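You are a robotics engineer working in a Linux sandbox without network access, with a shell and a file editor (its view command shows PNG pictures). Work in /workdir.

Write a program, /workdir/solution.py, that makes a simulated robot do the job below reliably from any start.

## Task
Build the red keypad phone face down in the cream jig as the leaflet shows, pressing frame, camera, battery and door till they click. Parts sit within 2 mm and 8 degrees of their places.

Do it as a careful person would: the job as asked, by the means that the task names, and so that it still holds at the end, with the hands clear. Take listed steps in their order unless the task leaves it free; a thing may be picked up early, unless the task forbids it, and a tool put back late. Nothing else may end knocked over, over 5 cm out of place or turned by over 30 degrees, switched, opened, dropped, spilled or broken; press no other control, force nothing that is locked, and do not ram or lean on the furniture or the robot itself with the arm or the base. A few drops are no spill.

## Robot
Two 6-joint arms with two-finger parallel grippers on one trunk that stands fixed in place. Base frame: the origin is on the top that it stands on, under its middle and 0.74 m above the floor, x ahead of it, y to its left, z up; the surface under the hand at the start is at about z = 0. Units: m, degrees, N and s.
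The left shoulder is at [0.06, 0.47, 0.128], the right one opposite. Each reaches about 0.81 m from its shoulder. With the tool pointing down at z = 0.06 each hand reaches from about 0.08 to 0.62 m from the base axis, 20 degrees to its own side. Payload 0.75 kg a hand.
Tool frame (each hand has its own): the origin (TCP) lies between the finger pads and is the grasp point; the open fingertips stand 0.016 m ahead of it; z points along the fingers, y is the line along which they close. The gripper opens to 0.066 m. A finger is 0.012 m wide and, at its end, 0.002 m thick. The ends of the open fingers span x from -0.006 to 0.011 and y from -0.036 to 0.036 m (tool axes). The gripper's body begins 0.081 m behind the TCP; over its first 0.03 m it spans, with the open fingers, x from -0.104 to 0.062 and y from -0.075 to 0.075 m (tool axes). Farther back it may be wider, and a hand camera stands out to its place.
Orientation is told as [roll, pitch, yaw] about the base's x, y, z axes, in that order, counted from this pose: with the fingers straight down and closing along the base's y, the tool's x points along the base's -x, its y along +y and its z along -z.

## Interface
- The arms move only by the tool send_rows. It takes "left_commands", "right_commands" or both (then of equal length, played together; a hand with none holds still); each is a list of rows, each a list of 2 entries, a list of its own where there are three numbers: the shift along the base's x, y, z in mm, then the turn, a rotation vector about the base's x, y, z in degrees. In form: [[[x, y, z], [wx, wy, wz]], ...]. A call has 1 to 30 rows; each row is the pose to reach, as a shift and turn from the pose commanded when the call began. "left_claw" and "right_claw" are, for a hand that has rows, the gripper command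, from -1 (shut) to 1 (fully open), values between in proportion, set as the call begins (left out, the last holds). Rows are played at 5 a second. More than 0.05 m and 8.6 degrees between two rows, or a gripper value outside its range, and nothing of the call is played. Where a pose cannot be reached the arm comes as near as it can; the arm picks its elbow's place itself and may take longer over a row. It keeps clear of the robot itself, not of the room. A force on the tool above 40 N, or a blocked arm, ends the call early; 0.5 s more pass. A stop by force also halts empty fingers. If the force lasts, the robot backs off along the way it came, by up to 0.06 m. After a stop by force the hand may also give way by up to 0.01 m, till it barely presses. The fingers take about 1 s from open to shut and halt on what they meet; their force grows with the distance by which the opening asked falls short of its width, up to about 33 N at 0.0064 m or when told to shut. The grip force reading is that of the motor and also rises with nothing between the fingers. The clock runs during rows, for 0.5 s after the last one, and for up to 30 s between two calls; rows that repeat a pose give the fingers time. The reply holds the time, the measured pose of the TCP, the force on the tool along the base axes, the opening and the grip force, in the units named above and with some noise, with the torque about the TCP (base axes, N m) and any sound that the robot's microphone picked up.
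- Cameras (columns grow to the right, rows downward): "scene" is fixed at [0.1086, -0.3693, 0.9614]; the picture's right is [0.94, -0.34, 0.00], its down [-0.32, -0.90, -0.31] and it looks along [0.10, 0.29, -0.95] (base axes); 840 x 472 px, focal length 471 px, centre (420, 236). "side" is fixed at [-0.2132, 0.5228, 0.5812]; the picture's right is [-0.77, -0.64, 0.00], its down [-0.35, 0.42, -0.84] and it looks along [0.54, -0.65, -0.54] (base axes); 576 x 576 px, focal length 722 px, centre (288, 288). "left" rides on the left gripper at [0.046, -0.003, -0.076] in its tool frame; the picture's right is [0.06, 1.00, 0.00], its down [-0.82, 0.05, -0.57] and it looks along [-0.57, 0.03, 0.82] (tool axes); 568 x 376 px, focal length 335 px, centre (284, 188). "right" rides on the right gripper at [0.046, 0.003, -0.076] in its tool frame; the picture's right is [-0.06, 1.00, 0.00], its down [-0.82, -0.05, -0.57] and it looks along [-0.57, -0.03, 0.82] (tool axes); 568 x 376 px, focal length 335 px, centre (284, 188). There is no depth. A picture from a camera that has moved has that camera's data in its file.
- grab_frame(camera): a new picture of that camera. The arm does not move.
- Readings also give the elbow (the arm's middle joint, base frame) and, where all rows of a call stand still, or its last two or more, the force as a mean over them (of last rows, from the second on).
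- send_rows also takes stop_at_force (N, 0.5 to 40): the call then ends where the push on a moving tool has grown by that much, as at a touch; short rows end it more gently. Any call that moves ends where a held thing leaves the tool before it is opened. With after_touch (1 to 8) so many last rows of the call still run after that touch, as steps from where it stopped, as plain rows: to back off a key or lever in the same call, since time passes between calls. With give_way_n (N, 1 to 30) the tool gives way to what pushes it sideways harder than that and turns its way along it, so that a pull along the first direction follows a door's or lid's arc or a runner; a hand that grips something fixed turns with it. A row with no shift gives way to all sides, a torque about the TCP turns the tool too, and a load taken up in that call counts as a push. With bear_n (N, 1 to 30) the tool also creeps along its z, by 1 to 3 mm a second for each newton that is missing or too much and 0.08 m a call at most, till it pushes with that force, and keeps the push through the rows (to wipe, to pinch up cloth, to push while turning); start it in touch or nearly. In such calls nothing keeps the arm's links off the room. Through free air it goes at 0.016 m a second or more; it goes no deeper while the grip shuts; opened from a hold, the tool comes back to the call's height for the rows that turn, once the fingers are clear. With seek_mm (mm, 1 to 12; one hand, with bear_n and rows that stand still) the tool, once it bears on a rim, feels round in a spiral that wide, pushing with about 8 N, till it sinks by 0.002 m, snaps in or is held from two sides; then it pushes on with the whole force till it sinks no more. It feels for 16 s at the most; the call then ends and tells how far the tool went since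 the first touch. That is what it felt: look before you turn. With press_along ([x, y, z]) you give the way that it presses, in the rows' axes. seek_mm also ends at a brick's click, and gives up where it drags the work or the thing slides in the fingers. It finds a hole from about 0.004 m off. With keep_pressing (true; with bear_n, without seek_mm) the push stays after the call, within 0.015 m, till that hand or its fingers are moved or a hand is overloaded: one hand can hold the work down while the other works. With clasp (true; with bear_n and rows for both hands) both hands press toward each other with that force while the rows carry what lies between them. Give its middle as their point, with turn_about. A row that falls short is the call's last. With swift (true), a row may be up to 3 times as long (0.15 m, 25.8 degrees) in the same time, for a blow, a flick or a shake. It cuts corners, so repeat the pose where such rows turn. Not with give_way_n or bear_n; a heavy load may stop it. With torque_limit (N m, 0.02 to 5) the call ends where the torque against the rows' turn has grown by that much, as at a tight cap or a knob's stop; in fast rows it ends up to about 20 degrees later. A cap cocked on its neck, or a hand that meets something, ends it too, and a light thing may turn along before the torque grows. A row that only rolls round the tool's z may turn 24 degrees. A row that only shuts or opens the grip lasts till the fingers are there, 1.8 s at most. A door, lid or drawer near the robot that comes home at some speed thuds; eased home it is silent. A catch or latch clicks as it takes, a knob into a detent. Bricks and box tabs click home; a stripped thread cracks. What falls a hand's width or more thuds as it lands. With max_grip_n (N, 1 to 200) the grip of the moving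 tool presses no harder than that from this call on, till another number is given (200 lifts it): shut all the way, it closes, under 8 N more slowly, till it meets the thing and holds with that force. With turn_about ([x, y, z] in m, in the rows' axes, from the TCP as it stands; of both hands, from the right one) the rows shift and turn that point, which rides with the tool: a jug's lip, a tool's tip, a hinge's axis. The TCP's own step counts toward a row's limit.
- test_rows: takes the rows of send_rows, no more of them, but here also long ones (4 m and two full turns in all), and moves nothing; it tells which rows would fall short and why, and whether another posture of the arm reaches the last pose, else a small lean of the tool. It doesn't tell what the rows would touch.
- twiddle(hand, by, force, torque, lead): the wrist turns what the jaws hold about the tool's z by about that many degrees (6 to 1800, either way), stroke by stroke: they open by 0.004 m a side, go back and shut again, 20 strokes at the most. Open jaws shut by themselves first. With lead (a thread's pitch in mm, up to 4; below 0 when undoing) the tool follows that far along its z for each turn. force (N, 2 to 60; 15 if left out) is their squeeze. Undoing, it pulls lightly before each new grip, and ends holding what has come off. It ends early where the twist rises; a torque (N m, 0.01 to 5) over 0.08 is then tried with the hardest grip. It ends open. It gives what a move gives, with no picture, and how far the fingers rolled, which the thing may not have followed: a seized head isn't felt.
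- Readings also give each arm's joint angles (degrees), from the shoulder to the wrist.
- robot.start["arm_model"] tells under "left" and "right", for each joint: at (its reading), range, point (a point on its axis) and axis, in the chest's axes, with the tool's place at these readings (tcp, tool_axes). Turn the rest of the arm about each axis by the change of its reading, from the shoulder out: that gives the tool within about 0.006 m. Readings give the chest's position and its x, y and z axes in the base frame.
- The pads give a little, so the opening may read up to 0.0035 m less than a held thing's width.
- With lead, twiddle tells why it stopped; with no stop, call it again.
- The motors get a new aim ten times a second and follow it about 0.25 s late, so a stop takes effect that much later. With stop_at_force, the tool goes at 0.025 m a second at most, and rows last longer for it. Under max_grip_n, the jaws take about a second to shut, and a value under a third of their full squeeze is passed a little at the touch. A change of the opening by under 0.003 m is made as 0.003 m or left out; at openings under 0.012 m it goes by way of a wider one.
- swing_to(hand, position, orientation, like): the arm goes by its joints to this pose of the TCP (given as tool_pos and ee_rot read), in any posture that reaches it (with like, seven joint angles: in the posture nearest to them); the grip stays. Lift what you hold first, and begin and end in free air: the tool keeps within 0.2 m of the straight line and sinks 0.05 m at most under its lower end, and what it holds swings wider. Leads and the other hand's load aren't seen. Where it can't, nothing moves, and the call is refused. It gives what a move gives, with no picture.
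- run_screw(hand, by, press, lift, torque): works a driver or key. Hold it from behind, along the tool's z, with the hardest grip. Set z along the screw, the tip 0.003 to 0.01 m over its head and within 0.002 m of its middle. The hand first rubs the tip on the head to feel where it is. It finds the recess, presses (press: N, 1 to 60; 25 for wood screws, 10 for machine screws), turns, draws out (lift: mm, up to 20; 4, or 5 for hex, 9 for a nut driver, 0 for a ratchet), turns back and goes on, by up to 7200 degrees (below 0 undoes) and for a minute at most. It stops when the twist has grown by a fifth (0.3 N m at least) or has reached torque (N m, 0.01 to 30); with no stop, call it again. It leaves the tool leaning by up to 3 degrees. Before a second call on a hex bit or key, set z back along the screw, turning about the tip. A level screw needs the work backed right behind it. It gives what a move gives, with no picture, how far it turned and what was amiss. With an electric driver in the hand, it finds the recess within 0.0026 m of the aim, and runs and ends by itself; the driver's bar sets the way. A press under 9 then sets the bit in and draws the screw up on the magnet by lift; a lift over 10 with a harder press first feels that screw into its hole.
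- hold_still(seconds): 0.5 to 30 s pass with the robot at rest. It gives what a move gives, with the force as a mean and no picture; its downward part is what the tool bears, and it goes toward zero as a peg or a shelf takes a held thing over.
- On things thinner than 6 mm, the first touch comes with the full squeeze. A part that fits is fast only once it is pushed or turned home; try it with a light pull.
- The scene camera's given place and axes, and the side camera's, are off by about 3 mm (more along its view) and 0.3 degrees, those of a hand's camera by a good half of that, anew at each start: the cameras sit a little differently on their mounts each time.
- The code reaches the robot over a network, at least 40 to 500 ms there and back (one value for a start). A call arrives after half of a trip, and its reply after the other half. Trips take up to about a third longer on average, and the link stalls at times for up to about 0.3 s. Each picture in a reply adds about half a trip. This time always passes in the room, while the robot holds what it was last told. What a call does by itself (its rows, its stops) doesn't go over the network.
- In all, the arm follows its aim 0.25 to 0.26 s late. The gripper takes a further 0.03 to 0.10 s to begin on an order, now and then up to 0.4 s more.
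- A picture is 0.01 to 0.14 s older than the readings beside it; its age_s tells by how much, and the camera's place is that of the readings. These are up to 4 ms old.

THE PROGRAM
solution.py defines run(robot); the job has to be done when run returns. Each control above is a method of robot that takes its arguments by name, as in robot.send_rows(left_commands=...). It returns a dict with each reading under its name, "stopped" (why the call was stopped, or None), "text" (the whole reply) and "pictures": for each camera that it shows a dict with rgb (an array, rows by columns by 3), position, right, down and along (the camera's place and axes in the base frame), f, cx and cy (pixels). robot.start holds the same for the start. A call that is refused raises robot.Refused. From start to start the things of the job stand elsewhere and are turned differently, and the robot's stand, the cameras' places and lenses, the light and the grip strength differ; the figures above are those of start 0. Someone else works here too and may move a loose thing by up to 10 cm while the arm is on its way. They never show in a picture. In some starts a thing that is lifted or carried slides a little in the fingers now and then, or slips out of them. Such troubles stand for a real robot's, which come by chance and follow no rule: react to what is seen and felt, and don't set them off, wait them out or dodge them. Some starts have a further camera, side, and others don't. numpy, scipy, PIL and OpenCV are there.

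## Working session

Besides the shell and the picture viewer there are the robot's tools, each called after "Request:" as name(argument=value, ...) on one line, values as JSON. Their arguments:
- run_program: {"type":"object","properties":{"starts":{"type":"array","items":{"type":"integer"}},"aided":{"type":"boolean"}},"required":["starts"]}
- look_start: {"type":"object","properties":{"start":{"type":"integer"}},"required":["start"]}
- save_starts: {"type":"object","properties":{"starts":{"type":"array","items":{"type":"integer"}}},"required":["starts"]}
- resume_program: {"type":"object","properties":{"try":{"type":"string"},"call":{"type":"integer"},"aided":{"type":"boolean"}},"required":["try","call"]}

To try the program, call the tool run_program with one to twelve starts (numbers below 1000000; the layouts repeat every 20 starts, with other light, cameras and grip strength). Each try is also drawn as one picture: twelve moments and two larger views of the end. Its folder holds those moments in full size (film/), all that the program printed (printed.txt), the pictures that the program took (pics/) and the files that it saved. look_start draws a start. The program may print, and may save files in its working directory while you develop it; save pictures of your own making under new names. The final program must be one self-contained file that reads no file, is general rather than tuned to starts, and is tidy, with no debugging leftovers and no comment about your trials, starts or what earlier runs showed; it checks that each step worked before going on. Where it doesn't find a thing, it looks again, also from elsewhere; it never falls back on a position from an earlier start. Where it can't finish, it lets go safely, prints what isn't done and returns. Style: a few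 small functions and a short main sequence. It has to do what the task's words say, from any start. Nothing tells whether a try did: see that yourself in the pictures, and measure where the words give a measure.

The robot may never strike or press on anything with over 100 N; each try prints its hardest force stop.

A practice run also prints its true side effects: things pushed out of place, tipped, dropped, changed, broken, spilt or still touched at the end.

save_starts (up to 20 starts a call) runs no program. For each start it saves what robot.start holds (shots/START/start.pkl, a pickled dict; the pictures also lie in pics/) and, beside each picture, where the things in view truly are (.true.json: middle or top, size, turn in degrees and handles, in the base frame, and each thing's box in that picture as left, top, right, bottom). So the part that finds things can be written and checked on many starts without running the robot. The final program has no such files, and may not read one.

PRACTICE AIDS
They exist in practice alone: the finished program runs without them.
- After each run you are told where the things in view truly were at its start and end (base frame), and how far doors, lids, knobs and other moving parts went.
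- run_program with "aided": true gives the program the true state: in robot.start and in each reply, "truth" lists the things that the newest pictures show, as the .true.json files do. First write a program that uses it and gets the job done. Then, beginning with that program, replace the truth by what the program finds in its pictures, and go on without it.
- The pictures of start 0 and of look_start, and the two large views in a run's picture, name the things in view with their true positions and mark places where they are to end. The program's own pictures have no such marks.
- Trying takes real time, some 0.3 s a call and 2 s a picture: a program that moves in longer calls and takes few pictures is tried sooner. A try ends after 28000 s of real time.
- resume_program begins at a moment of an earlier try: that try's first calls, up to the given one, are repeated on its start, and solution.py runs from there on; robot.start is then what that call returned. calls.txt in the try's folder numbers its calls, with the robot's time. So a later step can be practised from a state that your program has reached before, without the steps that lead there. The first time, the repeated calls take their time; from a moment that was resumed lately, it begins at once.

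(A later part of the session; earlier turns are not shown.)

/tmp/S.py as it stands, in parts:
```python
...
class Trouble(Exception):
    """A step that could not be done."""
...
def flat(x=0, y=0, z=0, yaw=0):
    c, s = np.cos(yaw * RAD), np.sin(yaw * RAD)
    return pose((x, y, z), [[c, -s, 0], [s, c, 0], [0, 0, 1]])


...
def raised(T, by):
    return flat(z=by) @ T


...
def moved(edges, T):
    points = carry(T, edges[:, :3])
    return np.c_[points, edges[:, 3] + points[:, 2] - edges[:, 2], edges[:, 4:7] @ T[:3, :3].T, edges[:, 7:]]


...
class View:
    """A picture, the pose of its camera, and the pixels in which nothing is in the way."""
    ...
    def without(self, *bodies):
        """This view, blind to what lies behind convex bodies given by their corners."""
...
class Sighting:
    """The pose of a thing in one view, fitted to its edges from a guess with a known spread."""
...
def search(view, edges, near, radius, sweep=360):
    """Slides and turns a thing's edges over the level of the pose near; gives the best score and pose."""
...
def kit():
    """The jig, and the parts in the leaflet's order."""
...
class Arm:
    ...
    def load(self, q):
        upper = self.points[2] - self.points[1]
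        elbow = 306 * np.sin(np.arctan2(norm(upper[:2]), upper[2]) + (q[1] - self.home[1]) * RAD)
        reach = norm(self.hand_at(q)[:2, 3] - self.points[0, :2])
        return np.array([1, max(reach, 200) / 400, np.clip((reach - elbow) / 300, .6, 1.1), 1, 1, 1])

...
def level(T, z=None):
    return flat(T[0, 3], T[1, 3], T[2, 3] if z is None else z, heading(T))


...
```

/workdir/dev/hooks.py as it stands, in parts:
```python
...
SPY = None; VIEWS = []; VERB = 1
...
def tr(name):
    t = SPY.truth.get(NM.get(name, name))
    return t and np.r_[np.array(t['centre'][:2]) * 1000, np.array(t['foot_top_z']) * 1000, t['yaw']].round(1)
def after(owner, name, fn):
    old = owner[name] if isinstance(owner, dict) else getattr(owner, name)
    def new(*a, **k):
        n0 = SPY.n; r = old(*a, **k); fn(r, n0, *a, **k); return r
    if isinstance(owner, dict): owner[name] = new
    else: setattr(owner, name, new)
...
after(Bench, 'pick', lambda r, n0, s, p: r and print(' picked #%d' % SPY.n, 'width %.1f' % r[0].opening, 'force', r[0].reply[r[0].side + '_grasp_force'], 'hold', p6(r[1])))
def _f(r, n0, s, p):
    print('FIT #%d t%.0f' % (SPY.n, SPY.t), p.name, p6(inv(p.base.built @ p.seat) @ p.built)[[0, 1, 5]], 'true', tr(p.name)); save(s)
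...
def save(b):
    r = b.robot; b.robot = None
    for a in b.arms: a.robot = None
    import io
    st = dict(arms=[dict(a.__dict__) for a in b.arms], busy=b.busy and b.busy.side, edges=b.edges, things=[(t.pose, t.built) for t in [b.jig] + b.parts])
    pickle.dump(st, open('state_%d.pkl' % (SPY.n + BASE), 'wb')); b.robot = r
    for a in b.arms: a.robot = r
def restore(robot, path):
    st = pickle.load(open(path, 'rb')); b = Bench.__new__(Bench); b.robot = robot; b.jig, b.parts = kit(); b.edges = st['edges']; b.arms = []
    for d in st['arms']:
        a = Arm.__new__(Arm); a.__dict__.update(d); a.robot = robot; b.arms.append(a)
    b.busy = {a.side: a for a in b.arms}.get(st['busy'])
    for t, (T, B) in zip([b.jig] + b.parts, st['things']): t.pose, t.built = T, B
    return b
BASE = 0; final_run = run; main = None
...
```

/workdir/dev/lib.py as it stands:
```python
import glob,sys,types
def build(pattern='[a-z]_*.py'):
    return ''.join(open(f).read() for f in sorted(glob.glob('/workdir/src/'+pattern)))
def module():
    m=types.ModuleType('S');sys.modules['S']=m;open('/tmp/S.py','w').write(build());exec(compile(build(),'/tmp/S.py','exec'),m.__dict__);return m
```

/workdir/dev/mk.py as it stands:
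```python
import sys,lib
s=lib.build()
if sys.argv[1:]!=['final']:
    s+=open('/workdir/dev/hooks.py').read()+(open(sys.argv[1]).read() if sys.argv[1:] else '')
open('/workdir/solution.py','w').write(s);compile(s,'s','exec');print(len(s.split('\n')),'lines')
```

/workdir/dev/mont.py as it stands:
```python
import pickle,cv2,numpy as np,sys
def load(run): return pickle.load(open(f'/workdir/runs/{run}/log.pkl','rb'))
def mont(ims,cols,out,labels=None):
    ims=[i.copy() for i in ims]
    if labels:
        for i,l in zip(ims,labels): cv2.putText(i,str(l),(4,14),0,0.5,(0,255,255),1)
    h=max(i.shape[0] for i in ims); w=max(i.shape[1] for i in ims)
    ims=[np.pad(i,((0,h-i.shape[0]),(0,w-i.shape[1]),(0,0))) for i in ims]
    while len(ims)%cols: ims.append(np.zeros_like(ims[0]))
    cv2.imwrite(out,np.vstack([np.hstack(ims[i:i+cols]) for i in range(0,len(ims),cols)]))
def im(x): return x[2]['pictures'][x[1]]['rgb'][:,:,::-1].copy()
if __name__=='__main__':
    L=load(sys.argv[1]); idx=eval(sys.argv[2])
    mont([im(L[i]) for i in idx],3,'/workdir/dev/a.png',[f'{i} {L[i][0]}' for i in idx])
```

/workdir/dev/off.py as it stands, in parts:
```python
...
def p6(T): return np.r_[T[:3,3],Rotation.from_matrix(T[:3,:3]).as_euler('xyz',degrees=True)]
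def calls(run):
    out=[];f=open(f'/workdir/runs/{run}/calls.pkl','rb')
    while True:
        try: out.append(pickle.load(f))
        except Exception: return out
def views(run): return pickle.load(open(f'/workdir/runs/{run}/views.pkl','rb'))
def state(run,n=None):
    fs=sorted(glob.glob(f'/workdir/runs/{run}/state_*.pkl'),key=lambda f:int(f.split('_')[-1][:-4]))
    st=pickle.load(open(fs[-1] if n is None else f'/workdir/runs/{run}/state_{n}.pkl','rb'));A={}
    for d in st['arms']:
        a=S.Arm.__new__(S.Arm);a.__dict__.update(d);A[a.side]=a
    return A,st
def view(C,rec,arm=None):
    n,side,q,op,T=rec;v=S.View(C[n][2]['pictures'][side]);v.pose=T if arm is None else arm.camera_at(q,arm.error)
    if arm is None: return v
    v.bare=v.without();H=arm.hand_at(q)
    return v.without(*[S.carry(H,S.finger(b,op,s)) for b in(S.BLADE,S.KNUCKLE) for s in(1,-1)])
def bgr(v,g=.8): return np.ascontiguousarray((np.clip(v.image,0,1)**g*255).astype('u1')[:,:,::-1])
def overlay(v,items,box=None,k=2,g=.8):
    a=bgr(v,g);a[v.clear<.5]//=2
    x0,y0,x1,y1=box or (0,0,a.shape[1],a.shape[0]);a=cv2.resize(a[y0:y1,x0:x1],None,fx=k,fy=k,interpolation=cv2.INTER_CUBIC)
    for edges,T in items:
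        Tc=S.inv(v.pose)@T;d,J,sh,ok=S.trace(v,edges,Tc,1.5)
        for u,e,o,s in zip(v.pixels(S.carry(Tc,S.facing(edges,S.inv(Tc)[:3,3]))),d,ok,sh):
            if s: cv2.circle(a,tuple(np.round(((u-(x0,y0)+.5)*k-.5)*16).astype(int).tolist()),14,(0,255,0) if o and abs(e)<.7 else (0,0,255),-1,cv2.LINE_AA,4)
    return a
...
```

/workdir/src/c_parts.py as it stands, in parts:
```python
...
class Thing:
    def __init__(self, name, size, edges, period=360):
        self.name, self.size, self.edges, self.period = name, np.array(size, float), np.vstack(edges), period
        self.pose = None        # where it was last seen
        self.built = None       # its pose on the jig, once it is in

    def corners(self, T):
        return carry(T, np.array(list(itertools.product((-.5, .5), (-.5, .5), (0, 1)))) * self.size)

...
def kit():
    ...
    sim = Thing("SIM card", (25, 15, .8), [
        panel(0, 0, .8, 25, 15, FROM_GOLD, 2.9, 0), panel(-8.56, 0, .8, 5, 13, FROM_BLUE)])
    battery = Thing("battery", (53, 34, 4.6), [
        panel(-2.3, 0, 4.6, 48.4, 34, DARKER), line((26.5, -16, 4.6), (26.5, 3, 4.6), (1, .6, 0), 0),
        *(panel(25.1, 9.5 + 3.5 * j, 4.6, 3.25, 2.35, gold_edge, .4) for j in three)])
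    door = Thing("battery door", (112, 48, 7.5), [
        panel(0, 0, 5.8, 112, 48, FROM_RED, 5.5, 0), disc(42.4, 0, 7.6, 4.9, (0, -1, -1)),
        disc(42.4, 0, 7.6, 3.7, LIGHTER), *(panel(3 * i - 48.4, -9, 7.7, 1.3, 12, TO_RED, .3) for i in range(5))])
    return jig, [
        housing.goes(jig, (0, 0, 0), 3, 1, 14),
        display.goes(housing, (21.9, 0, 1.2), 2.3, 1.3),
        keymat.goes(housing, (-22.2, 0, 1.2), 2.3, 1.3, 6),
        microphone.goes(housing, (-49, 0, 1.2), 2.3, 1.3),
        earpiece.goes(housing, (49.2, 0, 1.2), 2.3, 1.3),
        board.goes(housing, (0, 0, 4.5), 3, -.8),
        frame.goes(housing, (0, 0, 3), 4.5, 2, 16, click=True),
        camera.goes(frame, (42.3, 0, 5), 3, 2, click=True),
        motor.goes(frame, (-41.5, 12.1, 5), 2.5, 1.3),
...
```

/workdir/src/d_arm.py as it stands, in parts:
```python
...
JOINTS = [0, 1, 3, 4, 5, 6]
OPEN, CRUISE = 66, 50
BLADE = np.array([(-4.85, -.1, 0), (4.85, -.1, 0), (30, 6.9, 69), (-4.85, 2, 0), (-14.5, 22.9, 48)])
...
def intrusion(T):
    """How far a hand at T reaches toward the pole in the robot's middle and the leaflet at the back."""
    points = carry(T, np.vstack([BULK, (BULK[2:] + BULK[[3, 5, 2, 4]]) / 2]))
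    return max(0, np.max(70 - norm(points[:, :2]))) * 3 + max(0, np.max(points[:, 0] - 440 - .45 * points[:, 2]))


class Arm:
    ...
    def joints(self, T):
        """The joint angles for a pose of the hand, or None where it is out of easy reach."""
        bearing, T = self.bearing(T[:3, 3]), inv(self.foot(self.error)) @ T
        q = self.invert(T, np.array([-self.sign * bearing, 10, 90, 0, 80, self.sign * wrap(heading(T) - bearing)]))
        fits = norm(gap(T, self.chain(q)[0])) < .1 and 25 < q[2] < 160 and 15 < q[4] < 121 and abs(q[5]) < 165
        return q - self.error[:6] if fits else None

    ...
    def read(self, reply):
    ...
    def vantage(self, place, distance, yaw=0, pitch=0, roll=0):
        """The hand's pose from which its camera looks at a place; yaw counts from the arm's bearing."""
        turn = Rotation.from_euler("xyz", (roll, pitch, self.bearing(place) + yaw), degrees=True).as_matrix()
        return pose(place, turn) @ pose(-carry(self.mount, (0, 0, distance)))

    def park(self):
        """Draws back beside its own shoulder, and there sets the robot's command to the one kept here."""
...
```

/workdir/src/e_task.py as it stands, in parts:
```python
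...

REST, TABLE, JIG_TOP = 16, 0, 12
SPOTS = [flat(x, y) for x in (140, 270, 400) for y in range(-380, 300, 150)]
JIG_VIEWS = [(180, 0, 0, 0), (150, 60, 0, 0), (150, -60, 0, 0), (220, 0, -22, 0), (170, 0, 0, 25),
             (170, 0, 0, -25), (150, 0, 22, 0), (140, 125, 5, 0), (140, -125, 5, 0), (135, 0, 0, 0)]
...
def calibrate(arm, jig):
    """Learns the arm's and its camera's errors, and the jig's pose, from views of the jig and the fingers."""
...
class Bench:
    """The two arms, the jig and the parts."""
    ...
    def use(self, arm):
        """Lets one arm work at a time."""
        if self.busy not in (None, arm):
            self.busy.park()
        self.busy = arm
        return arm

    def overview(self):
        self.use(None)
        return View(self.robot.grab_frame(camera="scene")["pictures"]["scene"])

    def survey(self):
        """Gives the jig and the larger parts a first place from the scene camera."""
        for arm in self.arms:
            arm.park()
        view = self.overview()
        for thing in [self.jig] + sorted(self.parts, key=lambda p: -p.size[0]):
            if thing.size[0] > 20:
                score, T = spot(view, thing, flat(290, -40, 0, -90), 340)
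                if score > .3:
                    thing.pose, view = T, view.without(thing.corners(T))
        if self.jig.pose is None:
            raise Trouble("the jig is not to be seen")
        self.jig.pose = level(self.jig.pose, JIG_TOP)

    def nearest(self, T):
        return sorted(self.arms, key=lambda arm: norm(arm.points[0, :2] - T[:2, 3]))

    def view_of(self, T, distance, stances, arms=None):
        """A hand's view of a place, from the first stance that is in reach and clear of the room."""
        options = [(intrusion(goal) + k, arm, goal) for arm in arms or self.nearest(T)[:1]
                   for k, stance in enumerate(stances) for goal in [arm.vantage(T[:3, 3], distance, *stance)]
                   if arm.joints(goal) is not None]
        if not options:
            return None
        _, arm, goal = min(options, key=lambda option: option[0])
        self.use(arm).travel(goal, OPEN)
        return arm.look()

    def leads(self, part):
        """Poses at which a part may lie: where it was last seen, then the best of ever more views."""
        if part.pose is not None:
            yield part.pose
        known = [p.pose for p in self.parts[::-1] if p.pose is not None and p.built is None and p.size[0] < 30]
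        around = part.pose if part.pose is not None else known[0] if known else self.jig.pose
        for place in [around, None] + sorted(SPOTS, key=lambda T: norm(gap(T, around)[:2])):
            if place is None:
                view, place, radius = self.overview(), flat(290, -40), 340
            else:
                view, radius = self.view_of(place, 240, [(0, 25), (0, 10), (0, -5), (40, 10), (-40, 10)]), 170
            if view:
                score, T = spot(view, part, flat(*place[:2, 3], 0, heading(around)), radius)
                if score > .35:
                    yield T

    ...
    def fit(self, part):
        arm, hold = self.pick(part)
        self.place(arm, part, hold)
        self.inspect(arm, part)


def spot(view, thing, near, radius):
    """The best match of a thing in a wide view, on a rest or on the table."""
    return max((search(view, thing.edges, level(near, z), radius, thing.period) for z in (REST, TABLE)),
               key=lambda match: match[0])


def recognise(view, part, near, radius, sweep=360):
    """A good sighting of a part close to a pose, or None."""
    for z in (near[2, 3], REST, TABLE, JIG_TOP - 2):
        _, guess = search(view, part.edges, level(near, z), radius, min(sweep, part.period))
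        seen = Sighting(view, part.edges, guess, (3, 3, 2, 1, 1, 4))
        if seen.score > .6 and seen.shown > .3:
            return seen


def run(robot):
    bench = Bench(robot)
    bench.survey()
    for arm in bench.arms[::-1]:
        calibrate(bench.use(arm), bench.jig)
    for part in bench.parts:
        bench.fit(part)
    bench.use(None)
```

View /workdir/dev/a.png

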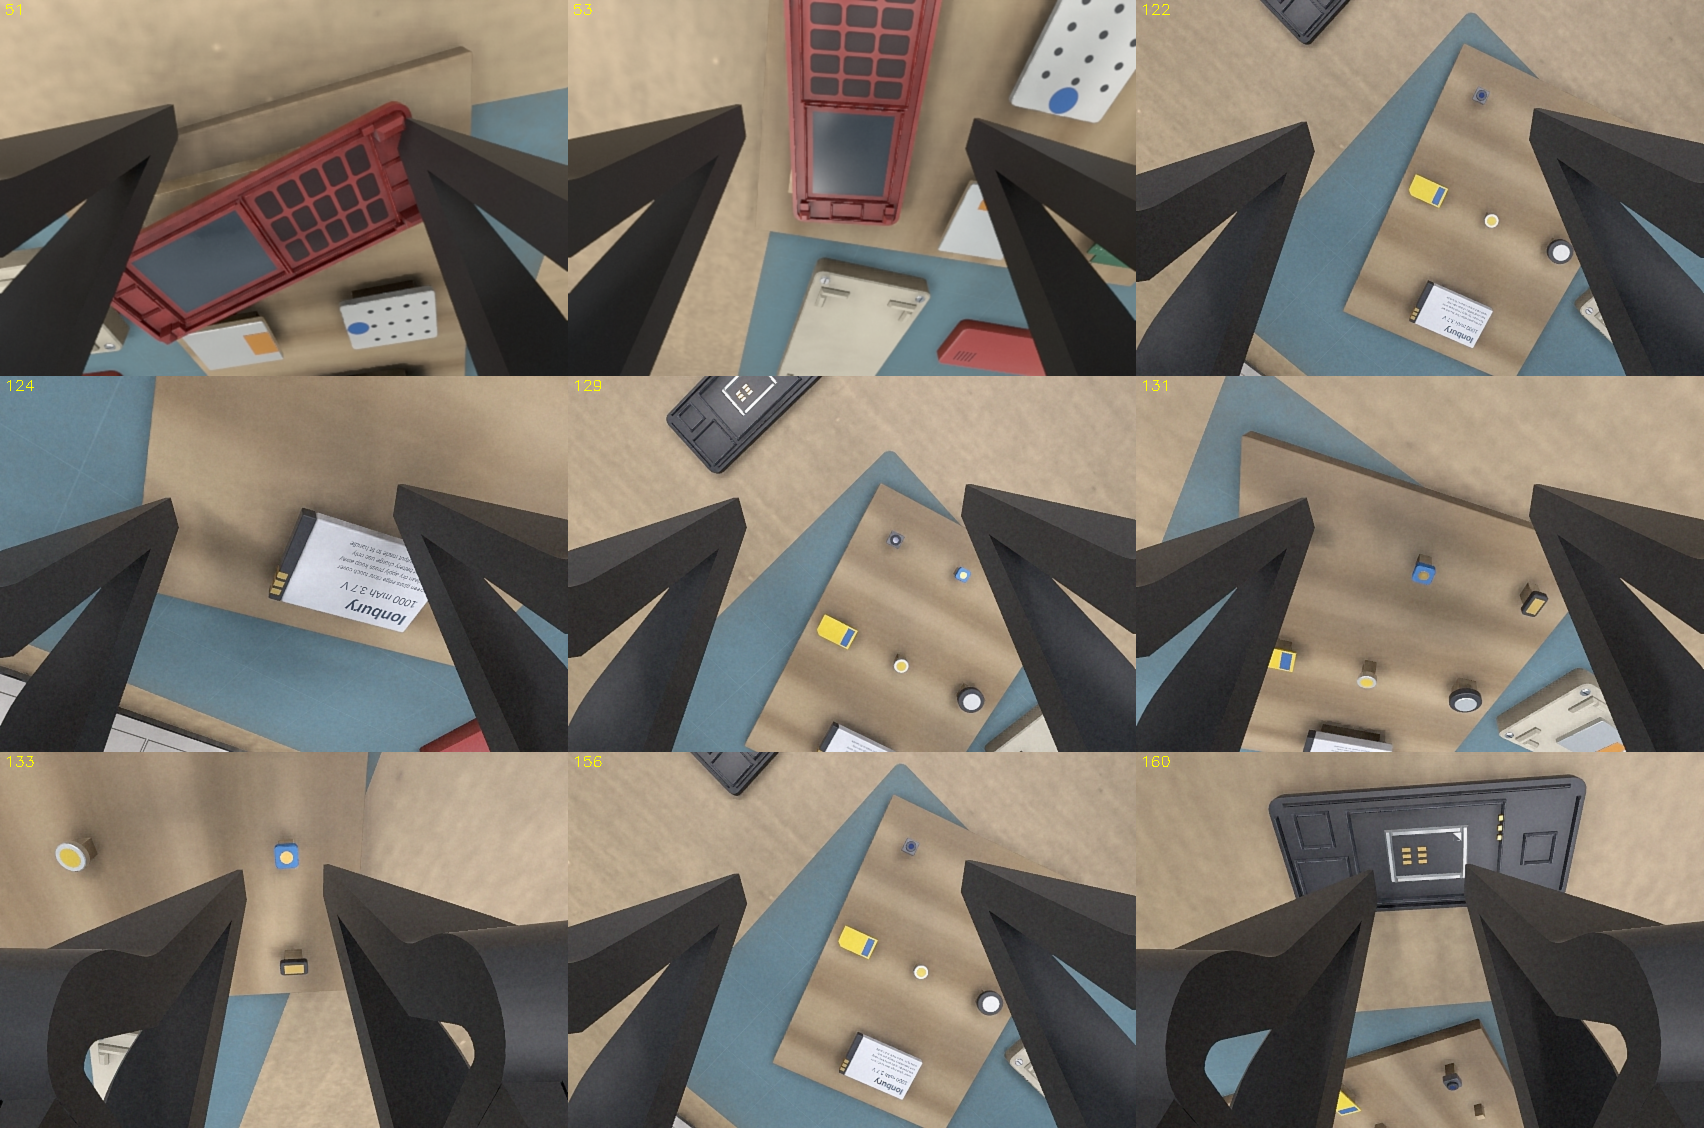

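```bash
cd /workdir/dev; python - <<'E'
from off import *
C=calls('021_start0');V={v[0]:v for v in views('021_start0')}
A,st=state('021_start0',49)
jig,parts=S.kit();h=parts[0]
print(p6(st['things'][1][0]))
ims=[]
for n in (51,53):
    v=view(C,V[n],A['left'])
    for t in C[n][2].get('truth',[]):
        if t['name']=='front housing': print(t)
    for z in (16,13,19):
        sc,g=S.search(v,h.edges,S.level(st['things'][1][0],z),45)
        s=S.Sighting(v,h.edges,g,(3,3,2,1,1,4))
        s2=S.Sighting(v,h.edges,g,(3,3,2,1,1,4),(9,7,5,4,3,2,1.5,1.5))
        print(n,z,round(sc,2),p6(g),round(s.score,2),p6(s.pose),round(s2.score,2),p6(s2.pose))
        if z==16: ims+=[overlay(v,[(h.edges,g)],k=1.5),overlay(v,[(h.edges,s.pose)],k=1.5)]
mont(ims,2,'a.png')
E
```

```text
[213.34 187.79   0.     0.     0.   -85.26]
{'name': 'front housing', 'centre': [0.216, 0.18, 0.028], 'size': [0.112, 0.048, 0.007], 'yaw': -77.0, 'tilt': 12, 'foot_top_z': [0.012, 0.044]}
51 16 0.24 [217.38 186.81  16.     0.     0.   -70.03] 0.68 [213.28 186.03  22.94  -1.62 -11.07 -76.68] 0.69 [213.31 186.03  22.91  -1.58 -11.11 -76.69]
51 13 0.22 [220.01 187.02  13.     0.     0.   -70.03] 0.69 [213.32 186.04  22.89  -1.57 -11.09 -76.69] 0.68 [213.33 186.03  22.89  -1.56 -11.07 -76.68]
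51 19 0.28 [219.35 179.05  19.     0.     0.   -68.12] 0.22 [219.57 179.56  19.07  -0.33  -1.22 -67.83] 0.96 [214.7  178.68  24.87  -1.82 -11.54 -76.94]
{'name': 'front housing', 'centre': [0.216, 0.182, 0.02], 'size': [0.112, 0.048, 0.007], 'yaw': -77.0, 'tilt': 0, 'foot_top_z': [0.016, 0.023]}
53 16 0.47 [213.88 181.24  16.     0.     0.   -77.64] 0.99 [213.82 181.04  16.59  -0.28   0.   -76.87] 0.99 [213.82 181.04  16.59  -0.34  -0.01 -76.88]
53 13 0.43 [213.99 179.92  13.     0.     0.   -77.64] 0.99 [213.82 181.04  16.58  -0.27  -0.01 -76.87] 0.99 [213.82 181.03  16.57  -0.27  -0.   -76.88]
53 19 0.45 [213.88 181.24  19.     0.     0.   -77.64] 0.99 [213.82 181.03  16.57  -0.3   -0.02 -76.87] 0.99 [213.82 181.04  16.59  -0.28   0.01 -76.87]
```

View /workdir/dev/a.png

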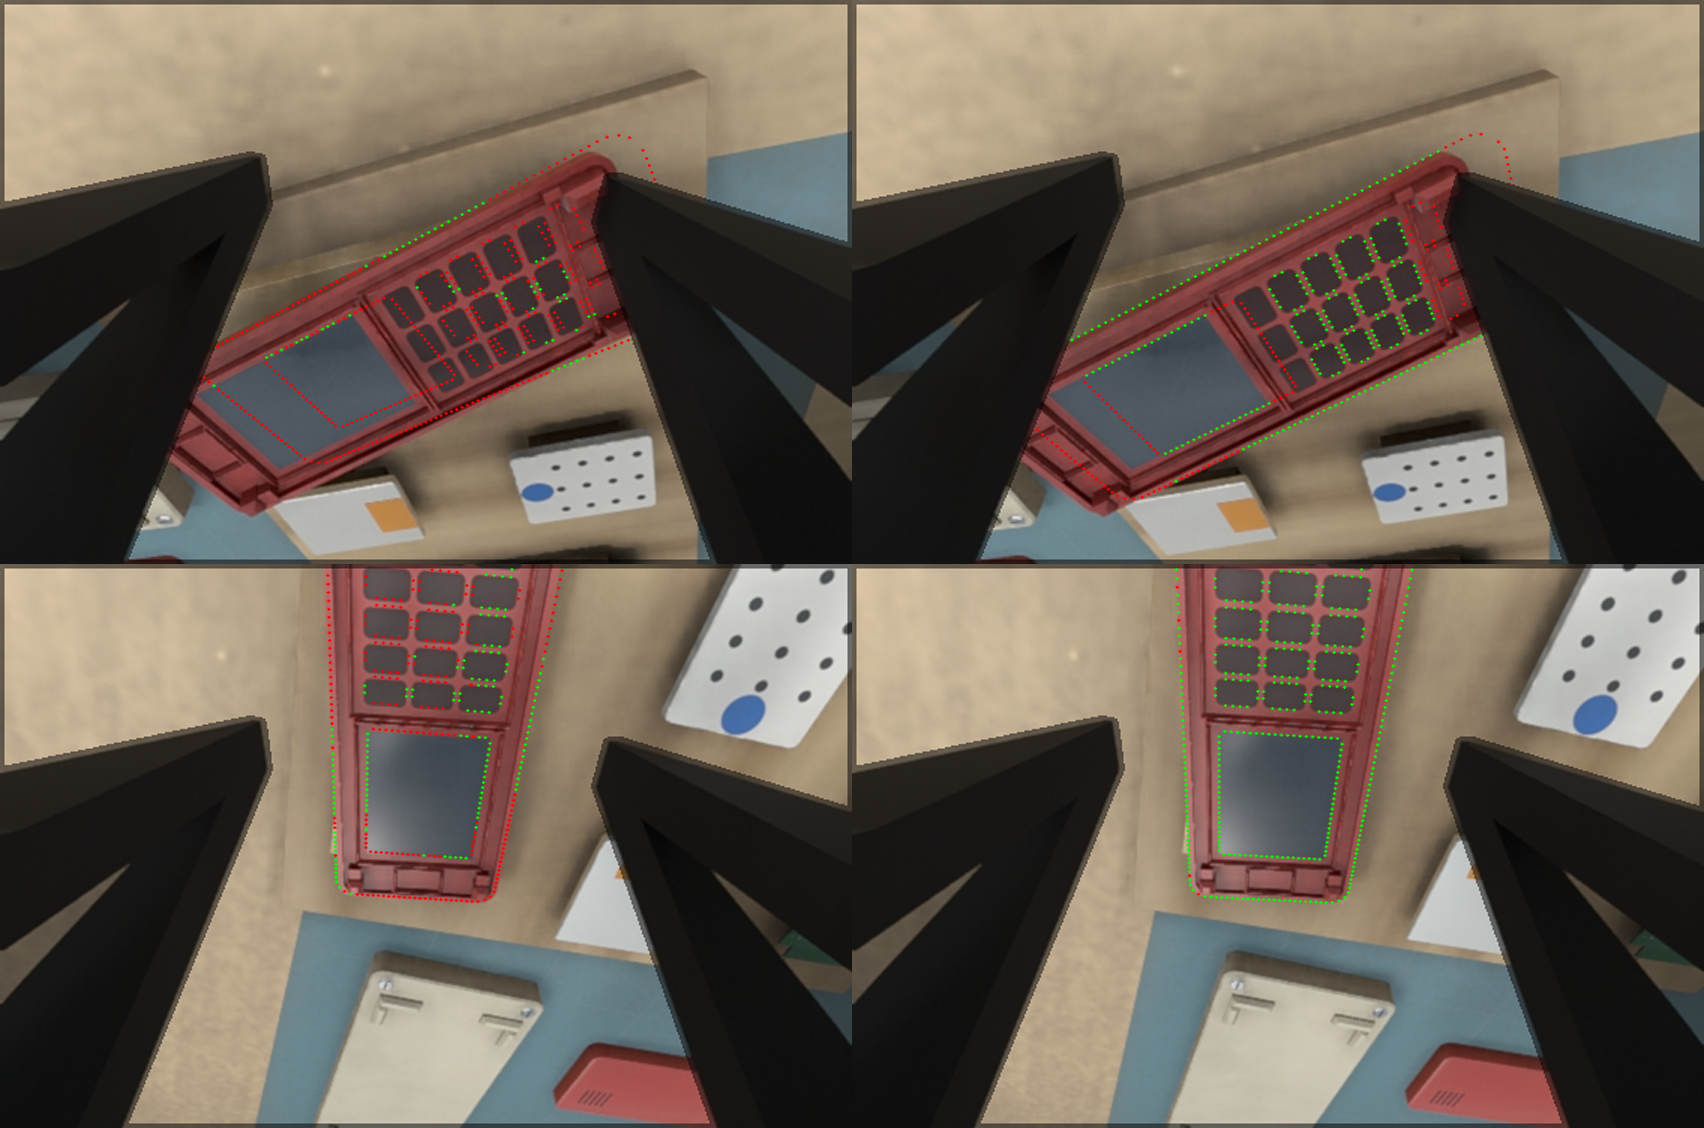

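```bash
cd /workdir/dev; cat s1.py; python - <<'E'
from off import *
import json,time
jig,parts=S.kit();P={p.name:p for p in parts}
slots={'earpiece':(-50,-82),'microphone':(0,-82),'camera':(50,-82),'loudspeaker':(-50,-8),'vibration motor':(5,-8),'SIM card':(55,-8),'battery':(0,70)}
E=np.vstack([S.moved(P[n].edges,S.flat(*s)) for n,s in slots.items()])
for s in range(20):
    st=pickle.load(open(f'/workdir/shots/{s}/start.pkl','rb'));v=S.View(st['pictures']['scene'])
    T={}
    for f in glob.glob(f'/workdir/shots/{s}/pics/*.true.json'):
        d=json.load(open(f));d=d if isinstance(d,list) else d.get('things',d)
        for t in d:T[t['name']]=t
    t0=time.time();sc,g=S.search(v,E,S.flat(290,-40,16,-90),340)
    r=T.get('small parts rest')
    print(s,round(sc,2),p6(g)[[0,1,5]],r and (p6(g)[[0,1,5]]-np.r_[np.array(r['centre'][:2])*1000,r['yaw']]),round(time.time()-t0,1))
E
```

```text
import lib;S=lib.module()
import pickle,json,glob,time,numpy as np
def truths(s):
    TR={}
    for f in glob.glob(f'/workdir/shots/{s}/pics/*.true.json'):
        for t in json.load(open(f))['things']: TR[t['name']]=t
    return TR
NM={'display':'display module','keymat':'rubber keymat','circuit board':'keypad circuit board','camera':'camera module','SIM card':'sim card','battery':'keypad battery'}
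if __name__=='__main__':
  jig,parts=S.kit()
  for s in range(20):
    st=pickle.load(open(f'/workdir/shots/{s}/start.pkl','rb'));TR=truths(s);v=S.View(st['pictures']['scene']);out=[];t0=time.time()
    for p in [jig]+[parts[i] for i in (0,5,6,12,11,1,2)]:
        sc,T=S.search(v,p.edges,S.flat(290,-40,0 if p.name in('middle frame','battery door') else 14),340,p.period)
        t=TR.get(NM.get(p.name,p.name))
        if t: out.append('%s %.2f d%.0f a%.0f'%(p.name[-5:],sc,S.norm(T[:2,3]-np.array(t['centre'][:2])*1000),S.wrap(S.heading(T)-t['yaw'])))
        else: out.append('%s %.2f (%.0f %.0f %.0f)'%(p.name[-5:],sc,*T[:2,3],S.heading(T)))
        if sc>.2: v=v.without(p.corners(T))
    print(s,'|'.join(out),'%.1fs'%(time.time()-t0))
0 0.42 [ 296.8  -155.58  -70.95] [0.8  0.42 0.05] 1.0
1 0.39 [ 240.14 -200.9  -112.86] [ -7.86 -10.9    0.14] 1.0
2 0.39 [ 233.68 -234.79  -64.43] [-1.32 -5.79  0.57] 0.9
3 0.42 [ 235.61 -323.27  -97.62] None 1.0
4 0.48 [ 217.48 -248.49  -99.52] [-2.52 -3.49 -0.52] 1.1
5 0.43 [ 314.93 -196.37 -107.14] [ 0.93 -4.37 -0.14] 1.0
6 0.45 [ 244.68 -277.95  -93.81] [ 1.68 -2.95  0.19] 1.0
7 0.44 [ 253.74 -200.9   -57.62] [-3.26  4.1   0.38] 1.1
8 0.4 [ 233.35 -318.74  -99.52] [-0.65  0.26  0.48] 1.0
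9 0.41 [ 206.15 -185.04  -57.62] [ 6.15  0.96 -0.62] 1.0
10 0.21 [ 305.86 -171.44  -90.  ] [-2.14  4.56 -1.  ] 1.0
11 0.47 [ 357.99 -257.55  -91.9 ] [0.99 1.45 0.1 ] 1.0
12 0.45 [ 258.27 -289.28 -112.86] [ 0.27 -6.28  0.14] 1.0
13 0.43 [ 276.4  -189.57  -84.29] [ 4.4  -4.57 -0.29] 1.0
14 0.39 [ 337.59 -234.89 -107.14] [  4.59 -21.89  -1.14] 1.0
15 0.41 [ 328.53 -164.64  -95.71] [-1.47 -2.64  0.29] 1.0
16 0.29 [ 330.79 -273.42 -122.38] None 1.1
17 0.43 [ 376.12 -205.43  -91.9 ] [6.12 2.57 0.1 ] 1.0
18 0.44 [ 328.53 -289.28  -93.81] [-4.47 -3.28 -0.81] 1.0
19 0.41 [ 219.75 -191.84  -88.1 ] [ 0.75  2.16 -0.1 ] 1.1
```

```bash
cd /workdir; python - <<'E'
import re
p='src/c_parts.py';s=open(p).read()
s=s.replace('''        self.built = None       # its pose on the jig, once it is in
''','''        self.built = None       # its pose on the jig, once it is in
        self.post = None        # its place on the small parts' rest
''')
s=s.replace('''    return jig, [
''','''    for part, post in ((earpiece, (-50, -82)), (microphone, (0, -82)), (camera, (50, -82)), (speaker, (-50, -8)),
                       (motor, (5, -8)), (sim, (55, -8)), (battery, (0, 70))):
        part.post = flat(*post)
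    return jig, [
''')
open(p,'w').write(s)
p='src/e_task.py';s=open(p).read()
a=s.index('    def survey(self):');b=s.index('    def nearest(')
s=s[:a]+'''    def survey(self):
        """Gives the jig and the parts a first place from the scene camera."""
        for arm in self.arms:
            arm.park()
        view = self.overview()
        small = [part for part in self.parts if part.post is not None]
        score, rest = search(view, np.vstack([moved(p.edges, p.post) for p in small]), raised(MIDDLE, REST), 340)
        for part in small if score > .2 else []:
            part.pose = rest @ part.post
            view = view.without(part.corners(part.pose))
        for thing in [self.jig] + sorted(self.parts, key=lambda p: -p.size[0]):
            if thing.post is None:
                score, T = spot(view, thing, MIDDLE, 340)
                if score > .3:
                    thing.pose, view = T, view.without(thing.corners(T))
        if self.jig.pose is None:
            raise Trouble("the jig is not to be seen")
        self.jig.pose = level(self.jig.pose, JIG_TOP)

'''+s[b:]
s=s.replace('''REST, TABLE, JIG_TOP = 16, 0, 12
''','''REST, TABLE, JIG_TOP = 16, 0, 12
MIDDLE = flat(290, -40, 0, -90)
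''')
s=s.replace('''        options = [(intrusion(goal) + k, arm, goal) for arm in arms or self.nearest(T)[:1]
                   for k, stance in enumerate(stances) for goal in [arm.vantage(T[:3, 3], distance, *stance)]
                   if arm.joints(goal) is not None]
''','''        options = []
        for arm, (rank, stance) in itertools.product(arms or self.nearest(T)[:1], enumerate(stances)):
            goal = arm.vantage(T[:3, 3], distance, *stance)
            goal = raised(goal, max(0, CRUISE - goal[2, 3]))
            if arm.joints(goal) is not None:
                options.append((intrusion(goal) + rank, arm, goal))
''')
s=s.replace("self.overview(), flat(290, -40), 340","self.overview(), MIDDLE, 340")
a=s.index('def recognise(');b=s.index('def run(')
s=s[:a]+'''def recognise(view, part, near, radius, sweep=360):
    """A good sighting of a part close to a pose, or None."""
    best = None
    for reach, turn, z in ((15, 30, near[2, 3]), *((radius, sweep, z) for z in (REST, TABLE, 8, 24))):
        _, guess = search(view, part.edges, level(near, z), reach, min(turn, part.period))
        seen = Sighting(view, part.edges, guess, (3, 3, 2, 1, 1, 4), (6, 4, 3, 2, 1.5, 1.5)[part.size[0] < 20:])
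        if seen.shown > .3 and seen.score > (best.score if best else .72):
            best = seen
        if best and best.score > .85:
            break
    return best


'''+s[b:]
open(p,'w').write(s)
p='src/d_arm.py';s=open(p).read()
s=s.replace("OPEN, CRUISE = 66, 50","OPEN, CRUISE = 66, 42")
open(p,'w').write(s)
p='dev/hooks.py';s=open(p).read()
s=s.replace("np.array(t['foot_top_z']) * 1000, t['yaw']].round(1)","np.array(t['foot_top_z']) * 1000, t['yaw'], t['tilt']].round(1)")
s=s.replace("def _f(r,","after(globals(), 'recognise', lambda r, n0, v, p, *a, **k: VERB and print('   rec #%d' % (SPY.n + BASE), p.name, r and ('%.2f' % r.score, p6(r.pose))))\ndef _f(r,")
open(p,'w').write(s)
E
cat > dev/x2.py <<'E'
VERB = 1
def main(robot):
    global VERB
    b = Bench(robot); b.survey()
    for arm in b.arms[::-1]: calibrate(b.use(arm), b.jig)
    save(b)
    for p in b.parts[:7]: b.fit(p)
E
cd dev; python mk.py x2.py
```

```text
878 lines
```

Request:
run_program(starts=[0], aided=true)

```text
start 0: the program ran to its end; ended at 100 s after 51 calls; force stops 0; side effects: none; picture: runs/022_start0/film.png
truly, at the start (base frame, m): front housing middle [0.211, 0.177, 0.02], turned -85.0 degrees; rubber keymat middle [0.286, 0.221, 0.018], turned -85.0 degrees; display module middle [0.292, 0.145, 0.018], turned -85.0 degrees; earpiece middle [0.202, -0.135, 0.018], turned -71.0 degrees; microphone middle [0.218, -0.182, 0.018], turned -71.0 degrees; keypad circuit board middle [0.368, 0.191, 0.017], turned -85.0 degrees; loudspeaker middle [0.272, -0.111, 0.018], turned -71.0 degrees; vibration motor middle [0.29, -0.163, 0.018], turned -71.0 degrees; sim card middle [0.306, -0.211, 0.016], turned -71.0 degrees; middle frame middle [0.235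, -0.363, 0.005], turned 177.0 degrees; camera module middle [0.234, -0.23, 0.019], turned -71.0 degrees; keypad battery middle [0.362, -0.133, 0.019], turned -71.0 degrees; battery door middle [0.39, 0.03, 0.004], turned 2.0 degrees; housing parts rest middle [0.291, 0.184, 0.008], turned -85.0 degrees; small parts rest middle [0.296, -0.156, 0.008], turned -71.0 degrees; keypad phone leaflet middle [0.609, -0.037, 0.133], turned -88.0 degrees
truly, at the end (base frame, m): front housing middle [0.211, 0.177, 0.02], turned -85.0 degrees; rubber keymat middle [0.286, 0.221, 0.018], turned -85.0 degrees; display module middle [0.292, 0.145, 0.018], turned -85.0 degrees; earpiece middle [0.202, -0.135, 0.018], turned -71.0 degrees; microphone middle [0.218, -0.182, 0.018], turned -71.0 degrees; keypad circuit board middle [0.368, 0.191, 0.017], turned -85.0 degrees; loudspeaker middle [0.272, -0.111, 0.018], turned -71.0 degrees; vibration motor middle [0.29, -0.163, 0.018], turned -71.0 degrees; sim card middle [0.306, -0.211, 0.016], turned -71.0 degrees; middle frame middle [0.235, -0.363, 0.005], turned 177.0 degrees; camera module middle [0.234, -0.23, 0.019], turned -71.0 degrees; keypad battery middle [0.362, -0.133, 0.019], turned -71.0 degrees; battery door middle [0.39, 0.03, 0.004], turned 2.0 degrees; housing parts rest middle [0.291, 0.184, 0.008], turned -85.0 degrees; charge indicator middle [0.235, 0.365, 0.014], turned -90.0 degrees; torch module middle [0.29, 0.365, 0.014], turned -90.0 degrees
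cal right [-2.51  0.59 -0.11  6.65  0.77 -5.24 -0.09 -0.73  0.38  0.07 -0.16  0.12  0.35 -0.68] [261.09  14.01  11.97  -0.     0.   -90.11] t 52.5
cal left [-1.25 -0.33 -0.13  2.88  1.23  2.83 -1.75 -0.28  2.54 -0.11  0.02  0.15  0.23  0.21] [258.51   9.27  11.8    0.    -0.01 -90.06] t 96.8
    n0 = SPY.n; r = old(*a, **k); fn(r, n0, *a, **k); return r
                    ~~~^^^^^^^^^
  File "solution.py", line 773, in fit
    arm, hold = self.pick(part)
                ~~~~~~~~~^^^^^^
  File "solution.py", line 834, in new
    n0 = SPY.n; r = old(*a, **k); fn(r, n0, *a, **k); return r
                    ~~~^^^^^^^^^
  File "solution.py", line 734, in pick
    arm, hold = self.locate(part)
                ~~~~~~~~~~~^^^^^^
  File "solution.py", line 834, in new
    n0 = SPY.n; r = old(*a, **k); fn(r, n0, *a, **k); return r
                    ~~~^^^^^^^^^
  File "solution.py", line 716, in locate
    one = first and recognise(first, part, lead, 45)
                    ~~~~~~~~~^^^^^^^^^^^^^^^^^^^^^^^
  File "solution.py", line 834, in new
    n0 = SPY.n; r = old(*a, **k); fn(r, n0, *a, **k); return r
                    ~~~^^^^^^^^^
  File "solution.py", line 789, in recognise
    seen = Sighting(view, part.edges, guess, (3, 3, 2, 1, 1, 4), (6, 4, 3, 2, 1.5, 1.5)[part.size[0] < 20:])
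                                                                 ~~~~~~~~~~~~~~~~~~~~~~^^^^^^^^^^^^^^^^^^^^
TypeError: slice indices must be integers or None or have an __index__ method

calls 51 sim 100.1 real 109 cpu 11
```

```bash
cd /workdir; sed -i 's/(6, 4, 3, 2, 1.5, 1.5)\[part.size\[0\] < 20:\])/(6, 4, 3, 2, 1.5, 1.5))/' src/e_task.py; ls runs/022_start0; tail -4 runs/022_start0/calls.txt
cat > dev/x3.py <<'E'
BASE = 49
def main(robot):
    b = restore(robot, '/workdir/runs/022_start0/state_49.pkl')
    for p in b.parts[:7]: b.fit(p)
E
cd dev; python mk.py x3.py
```

```text
calls.pkl
calls.txt
film
film.png
pics
printed.txt
solution.py
state_49.pkl
views.pkl
48 96.8 s send_rows
49 96.8 s grab_frame
50 100.1 s send_rows
51 100.1 s grab_frame
875 lines
```

Request:
resume_program(try="022_start0", call=49, aided=true)

```text
start 0: the program ran to its end; ended at 373 s after 202 calls; force stops 0; side effects: none; picture: runs/023_start0/film.png
truly, at the start (base frame, m): front housing middle [0.211, 0.177, 0.02], turned -85.0 degrees; rubber keymat middle [0.286, 0.221, 0.018], turned -85.0 degrees; display module middle [0.292, 0.145, 0.018], turned -85.0 degrees; earpiece middle [0.202, -0.135, 0.018], turned -71.0 degrees; microphone middle [0.218, -0.182, 0.018], turned -71.0 degrees; keypad circuit board middle [0.368, 0.191, 0.017], turned -85.0 degrees; loudspeaker middle [0.272, -0.111, 0.018], turned -71.0 degrees; vibration motor middle [0.29, -0.163, 0.018], turned -71.0 degrees; sim card middle [0.306, -0.211, 0.016], turned -71.0 degrees; middle frame middle [0.235, -0.363, 0.005], turned 177.0 degrees; camera module middle [0.234, -0.23, 0.019], turned -71.0 degrees; keypad battery middle [0.362, -0.133, 0.019], turned -71.0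 degrees; battery door middle [0.39, 0.03, 0.004], turned 2.0 degrees; housing parts rest middle [0.291, 0.184, 0.008], turned -85.0 degrees; small parts rest middle [0.296, -0.156, 0.008], turned -71.0 degrees; keypad phone leaflet middle [0.609, -0.037, 0.133], turned -88.0 degrees
truly, at the end (base frame, m): front housing middle [0.26, 0.01, 0.016], turned -90.0 degrees; rubber keymat middle [0.26, 0.032, 0.015], turned -90.0 degrees; display module middle [0.26, -0.012, 0.015], turned -90.0 degrees; earpiece middle [0.26, -0.039, 0.015], turned -90.0 degrees; microphone middle [0.26, 0.059, 0.015], turned -90.0 degrees; keypad circuit board middle [0.26, 0.01, 0.018], turned -90.0 degrees; loudspeaker middle [0.272, -0.111, 0.018], turned -71.0 degrees; vibration motor middle [0.29, -0.163, 0.018], turned -71.0 degrees; sim card middle [0.306, -0.211, 0.016], turned -71.0 degrees; middle frame middle [0.26, 0.01, 0.021], turned -91.0 degrees; camera module middle [0.234, -0.23, 0.019], turned -71.0 degrees; keypad battery middle [0.362, -0.133, 0.019], turned -71.0 degrees; battery door middle [0.39, 0.03, 0.004], turned 2.0 degrees; housing parts rest middle [0.291, 0.184, 0.008], turned -85.0 degrees; small parts rest middle [0.296, -0.156, 0.008], turned -71.0 degrees; charge indicator middle [0.235, 0.365, 0.014], turned -90.0 degrees
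 -0.7   0.32  0.08  0.   -0.15]
 picked #131 width 11.3 force 13.3 hold [   0.36    0.     -1.73    0.18    0.07 -179.8 ]
   aim #182 hold [  1.49  -0.03  -1.74   0.15   0.05 179.78] part on seat [-0.56  0.94  4.66 -0.13 -0.67 -0.38]
   settle True 0 calls [ 0.55 -0.94 -0.62  0.13  0.67 -0.38]
   settle True 4 calls [ 0.14 -0.27  0.22 -0.15  0.13  0.07]
   aim #187 hold [  0.53  -0.02  -1.76   0.15  -0.   179.82] part on seat [ 0.87  0.55  2.43  0.13 -0.23  0.24]
   settle True 4 calls [ 0.11  0.08 -0.05 -0.15  0.26  0.46]
   aim #192 hold [  0.82  -0.05  -1.75   0.13   0.01 179.63] part on seat [-0.2   0.42  2.31  0.   -0.15  0.03]
FIT #147 t294 earpiece [-0.01  0.34 -1.49] true [260. -40.  13.  16. -91.   0.]
   rec #200 circuit board ('0.96', array([366.74, 191.1 ,  16.35,  -0.56,  -0.24, -85.24]))
   rec #202 circuit board ('0.93', array([366.61, 190.66,  16.31,  -0.11,   0.18, -85.01]))
 located #153 circuit board left [366.66 190.9   16.41 -85.07] true [368. 191.  16.  19. -85.   0.] hold [0. 0.]
   settle True 9 calls [-0.02 -0.37 -0.33  0.15  0.13  0.  ]
 picked #164 width 42.5 force 6.5 hold [ 0.03  0.    1.11 -0.07 -0.14  0.24]
   aim #215 hold [0.22 0.04 0.91 0.3  0.08 0.31] part on seat [-0.53 -2.38  9.13  0.25  0.45 -0.02]
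   settle True 3 calls [-0.65  0.2  -0.75 -0.08  0.39 -0.1 ]
   settle True 2 calls [-0.1   0.22  0.53 -0.04  0.2   0.12]
   aim #221 hold [ 0.14 -0.06  1.12 -0.29  0.59  0.28] part on seat [-0.32  0.27  3.68 -0.56  0.71  0.11]
FIT #176 t335 circuit board [ 0.04 -0.47  0.85] true [260.  10.  17.  20. -90.   0.]
   rec #229 middle frame ('0.87', array([ 233.31, -359.39,    1.47,   -0.17,   -0.28,  177.14]))
   rec #231 middle frame ('0.85', array([ 233.4 , -359.41,    1.43,   -0.04,   -0.16,  177.  ]))
 located #182 middle frame right [ 233.34 -359.39    1.45  177.04] true [ 235. -363.    0.    9.  177.    0.] hold [  0. 180.]
   settle True 4 calls [-0.26 -0.38 -0.08 -0.05 -0.06  0.16]
 picked #188 width 47.2 force 15.2 hold [ -0.06   0.    -2.    -0.07  -0.14 179.95]
   aim #239 hold [  0.13  -0.04  -2.17   0.14  -0.22 179.75] part on seat [ 1.84 -2.07  5.92 -0.12 -0.38  0.01]
   settle True 3 calls [-0.48  0.18 -0.5  -0.11 -0.05 -0.15]
   settle True 4 calls [ 0.32  0.13 -0.37 -0.02  0.01 -0.12]
   aim #247 hold [  0.13  -0.03  -2.17   0.08  -0.17 179.77] part on seat [-0.08  0.21  4.16 -0.04 -0.03 -0.08]
FIT #202 t373 middle frame [-0.09  0.17 -0.06] true [260.  10.  17.  26. -91.   0.]
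calls 202 sim 372.8 real 269 cpu 6
```

```bash
cd /workdir; grep -E "FIT|aim|picked|located|!|False" runs/023_start0/printed.txt | cut -c1-160; ls runs/023_start0; head -3 runs/023_start0/calls.txt; tail -2 runs/023_start0/calls.txt; cd dev; python - <<'E'
from off import *
C=calls('023_start0');V=views('023_start0')
import re
ns=[int(m) for m in re.findall(r'FIT #(\d+)',open('/workdir/runs/023_start0/printed.txt').read())]
ims=[]
for v in V:
    if v[0] in ns:
        a=bgr(view(C,v));ims.append(cv2.resize(a[0:376,150:420],None,fx=1.6,fy=1.6,interpolation=cv2.INTER_CUBIC))
mont(ims,4,'a.png')
E
```

```text
 located #4 front housing left [209.25 176.47  16.67 -85.17] true [211. 177.  16.  23. -85.   0.] hold [0. 0.]
 picked #8 width 47.2 force 11.6 hold [-0.7   0.   -1.07  0.05 -0.25  0.19]
   aim #59 hold [-0.58  0.08 -1.11 -0.56 -0.27  0.13] part on seat [-0.35 -0.81 11.06 -0.41 -0.2   0.03]
   aim #69 hold [-0.59  0.08 -1.09 -0.6  -0.24  0.12] part on seat [-0.04  0.07  3.34 -0.06  0.02 -0.06]
FIT #24 t130 front housing [ 0.12  0.06 -0.46] true [260.  10.  12.  19. -90.   0.]
 located #28 display left [290.65 144.82  16.73 -85.24] true [292. 145.  16.  19. -85.   0.] hold [0. 0.]
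 picked #33 width 33.5 force 9.3 hold [-1.18  0.   -1.58  0.06  0.11  0.13]
   aim #84 hold [-0.21 -0.02 -1.9  -0.06  0.54  0.22] part on seat [-0.59 -2.88  8.11 -0.13  0.36 -0.04]
   aim #93 hold [ 0.37  0.01 -1.68  1.13  0.47  0.01] part on seat [ 1.05  0.02  2.85  1.28  0.23 -0.18]
   aim #101 hold [ 0.36  0.02 -1.53  1.22  0.52  0.14] part on seat [ 0.39  0.13  2.58 -0.   -0.02 -0.16]
FIT #56 t172 display [ 0.4   0.14 -0.26] true [260. -12.  13.  16. -91.   0.]
 located #60 keymat left [283.71 220.5   16.15 -85.23] true [286. 221.  16.  19. -85.   0.] hold [0. 0.]
 picked #66 width 35.5 force 6.4 hold [ 0.05  0.   -1.31  0.1   0.05  0.03]
   aim #117 hold [ 0.46  0.13 -0.88  0.83 -0.61  0.01] part on seat [-0.89 -2.23 10.5   0.71 -0.65 -0.1 ]
   aim #123 hold [ 0.39  0.11 -0.66  0.67 -1.34  0.01] part on seat [-0.7  -0.03  2.78 -0.17 -0.51 -0.3 ]
   aim #125 hold [ 0.37  0.12 -0.56  0.67 -1.54 -0.  ] part on seat [-0.07  0.25  2.8  -0.12 -0.85 -0.26]
FIT #80 t205 keymat [0.11 0.22 0.25] true [260.  32.  13.  17. -90.   0.]
 located #86 microphone right [ 218.13 -177.9    16.62  -70.49] true [ 218. -182.   16.   19.  -71.    0.] hold [  0. 180.]
 picked #97 width 7.0 force 25.4 hold [  -0.25    0.     -1.21   -0.23   -0.01 -179.99]
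   aim #148 hold [ -0.12   0.05  -1.18  -0.18   0.14 179.64] part on seat [-0.6  -0.61  7.48 -0.2   0.05 -0.66]
   aim #159 hold [ -0.13   0.05  -1.15  -0.12   0.34 179.67] part on seat [-0.63  0.1   2.7  -0.24  0.19  0.01]
   aim #163 hold [ -0.1    0.03  -1.12  -0.05   0.59 179.55] part on seat [-0.12  0.93  2.07  0.03  0.62  0.42]
   aim #167 hold [ -0.15   0.03  -1.1    0.01   0.67 179.45] part on seat [ 0.39  0.69  2.37  0.02  0.54 -0.21]
FIT #122 t262 microphone [-0.08 -0.04  0.52] true [260.  58.  13.  18. -91.  12.]
 located #126 earpiece right [ 202.31 -130.52   16.69  -71.61] true [ 202. -135.   16.   19.  -71.    0.] hold [  0. 180.]
 picked #131 width 11.3 force 13.3 hold [   0.36    0.     -1.73    0.18    0.07 -179.8 ]
   aim #182 hold [  1.49  -0.03  -1.74   0.15   0.05 179.78] part on seat [-0.56  0.94  4.66 -0.13 -0.67 -0.38]
   aim #187 hold [  0.53  -0.02  -1.76   0.15  -0.   179.82] part on seat [ 0.87  0.55  2.43  0.13 -0.23  0.24]
   aim #192 hold [  0.82  -0.05  -1.75   0.13   0.01 179.63] part on seat [-0.2   0.42  2.31  0.   -0.15  0.03]
FIT #147 t294 earpiece [-0.01  0.34 -1.49] true [260. -40.  13.  16. -91.   0.]
 located #153 circuit board left [366.66 190.9   16.41 -85.07] true [368. 191.  16.  19. -85.   0.] hold [0. 0.]
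 picked #164 width 42.5 force 6.5 hold [ 0.03  0.    1.11 -0.07 -0.14  0.24]
   aim #215 hold [0.22 0.04 0.91 0.3  0.08 0.31] part on seat [-0.53 -2.38  9.13  0.25  0.45 -0.02]
   aim #221 hold [ 0.14 -0.06  1.12 -0.29  0.59  0.28] part on seat [-0.32  0.27  3.68 -0.56  0.71  0.11]
FIT #176 t335 circuit board [ 0.04 -0.47  0.85] true [260.  10.  17.  20. -90.   0.]
 located #182 middle frame right [ 233.34 -359.39    1.45  177.04] true [ 235. -363.    0.    9.  177.    0.] hold [  0. 180.]
 picked #188 width 47.2 force 15.2 hold [ -0.06   0.    -2.    -0.07  -0.14 179.95]
   aim #239 hold [  0.13  -0.04  -2.17   0.14  -0.22 179.75] part on seat [ 1.84 -2.07  5.92 -0.12 -0.38  0.01]
   aim #247 hold [  0.13  -0.03  -2.17   0.08  -0.17 179.77] part on seat [-0.08  0.21  4.16 -0.04 -0.03 -0.08]
FIT #202 t373 middle frame [-0.09  0.17 -0.06] true [260.  10.  17.  26. -91.   0.]
calls.pkl
calls.txt
film
film.png
pics
printed.txt
solution.py
state_105.pkl
state_129.pkl
state_171.pkl
state_196.pkl
state_225.pkl
state_251.pkl
state_73.pkl
views.pkl
1 3.0 s send_rows
2 3.8 s swing_to
3 5.5 s send_rows
250 372.8 s send_rows
251 372.9 s grab_frame
```

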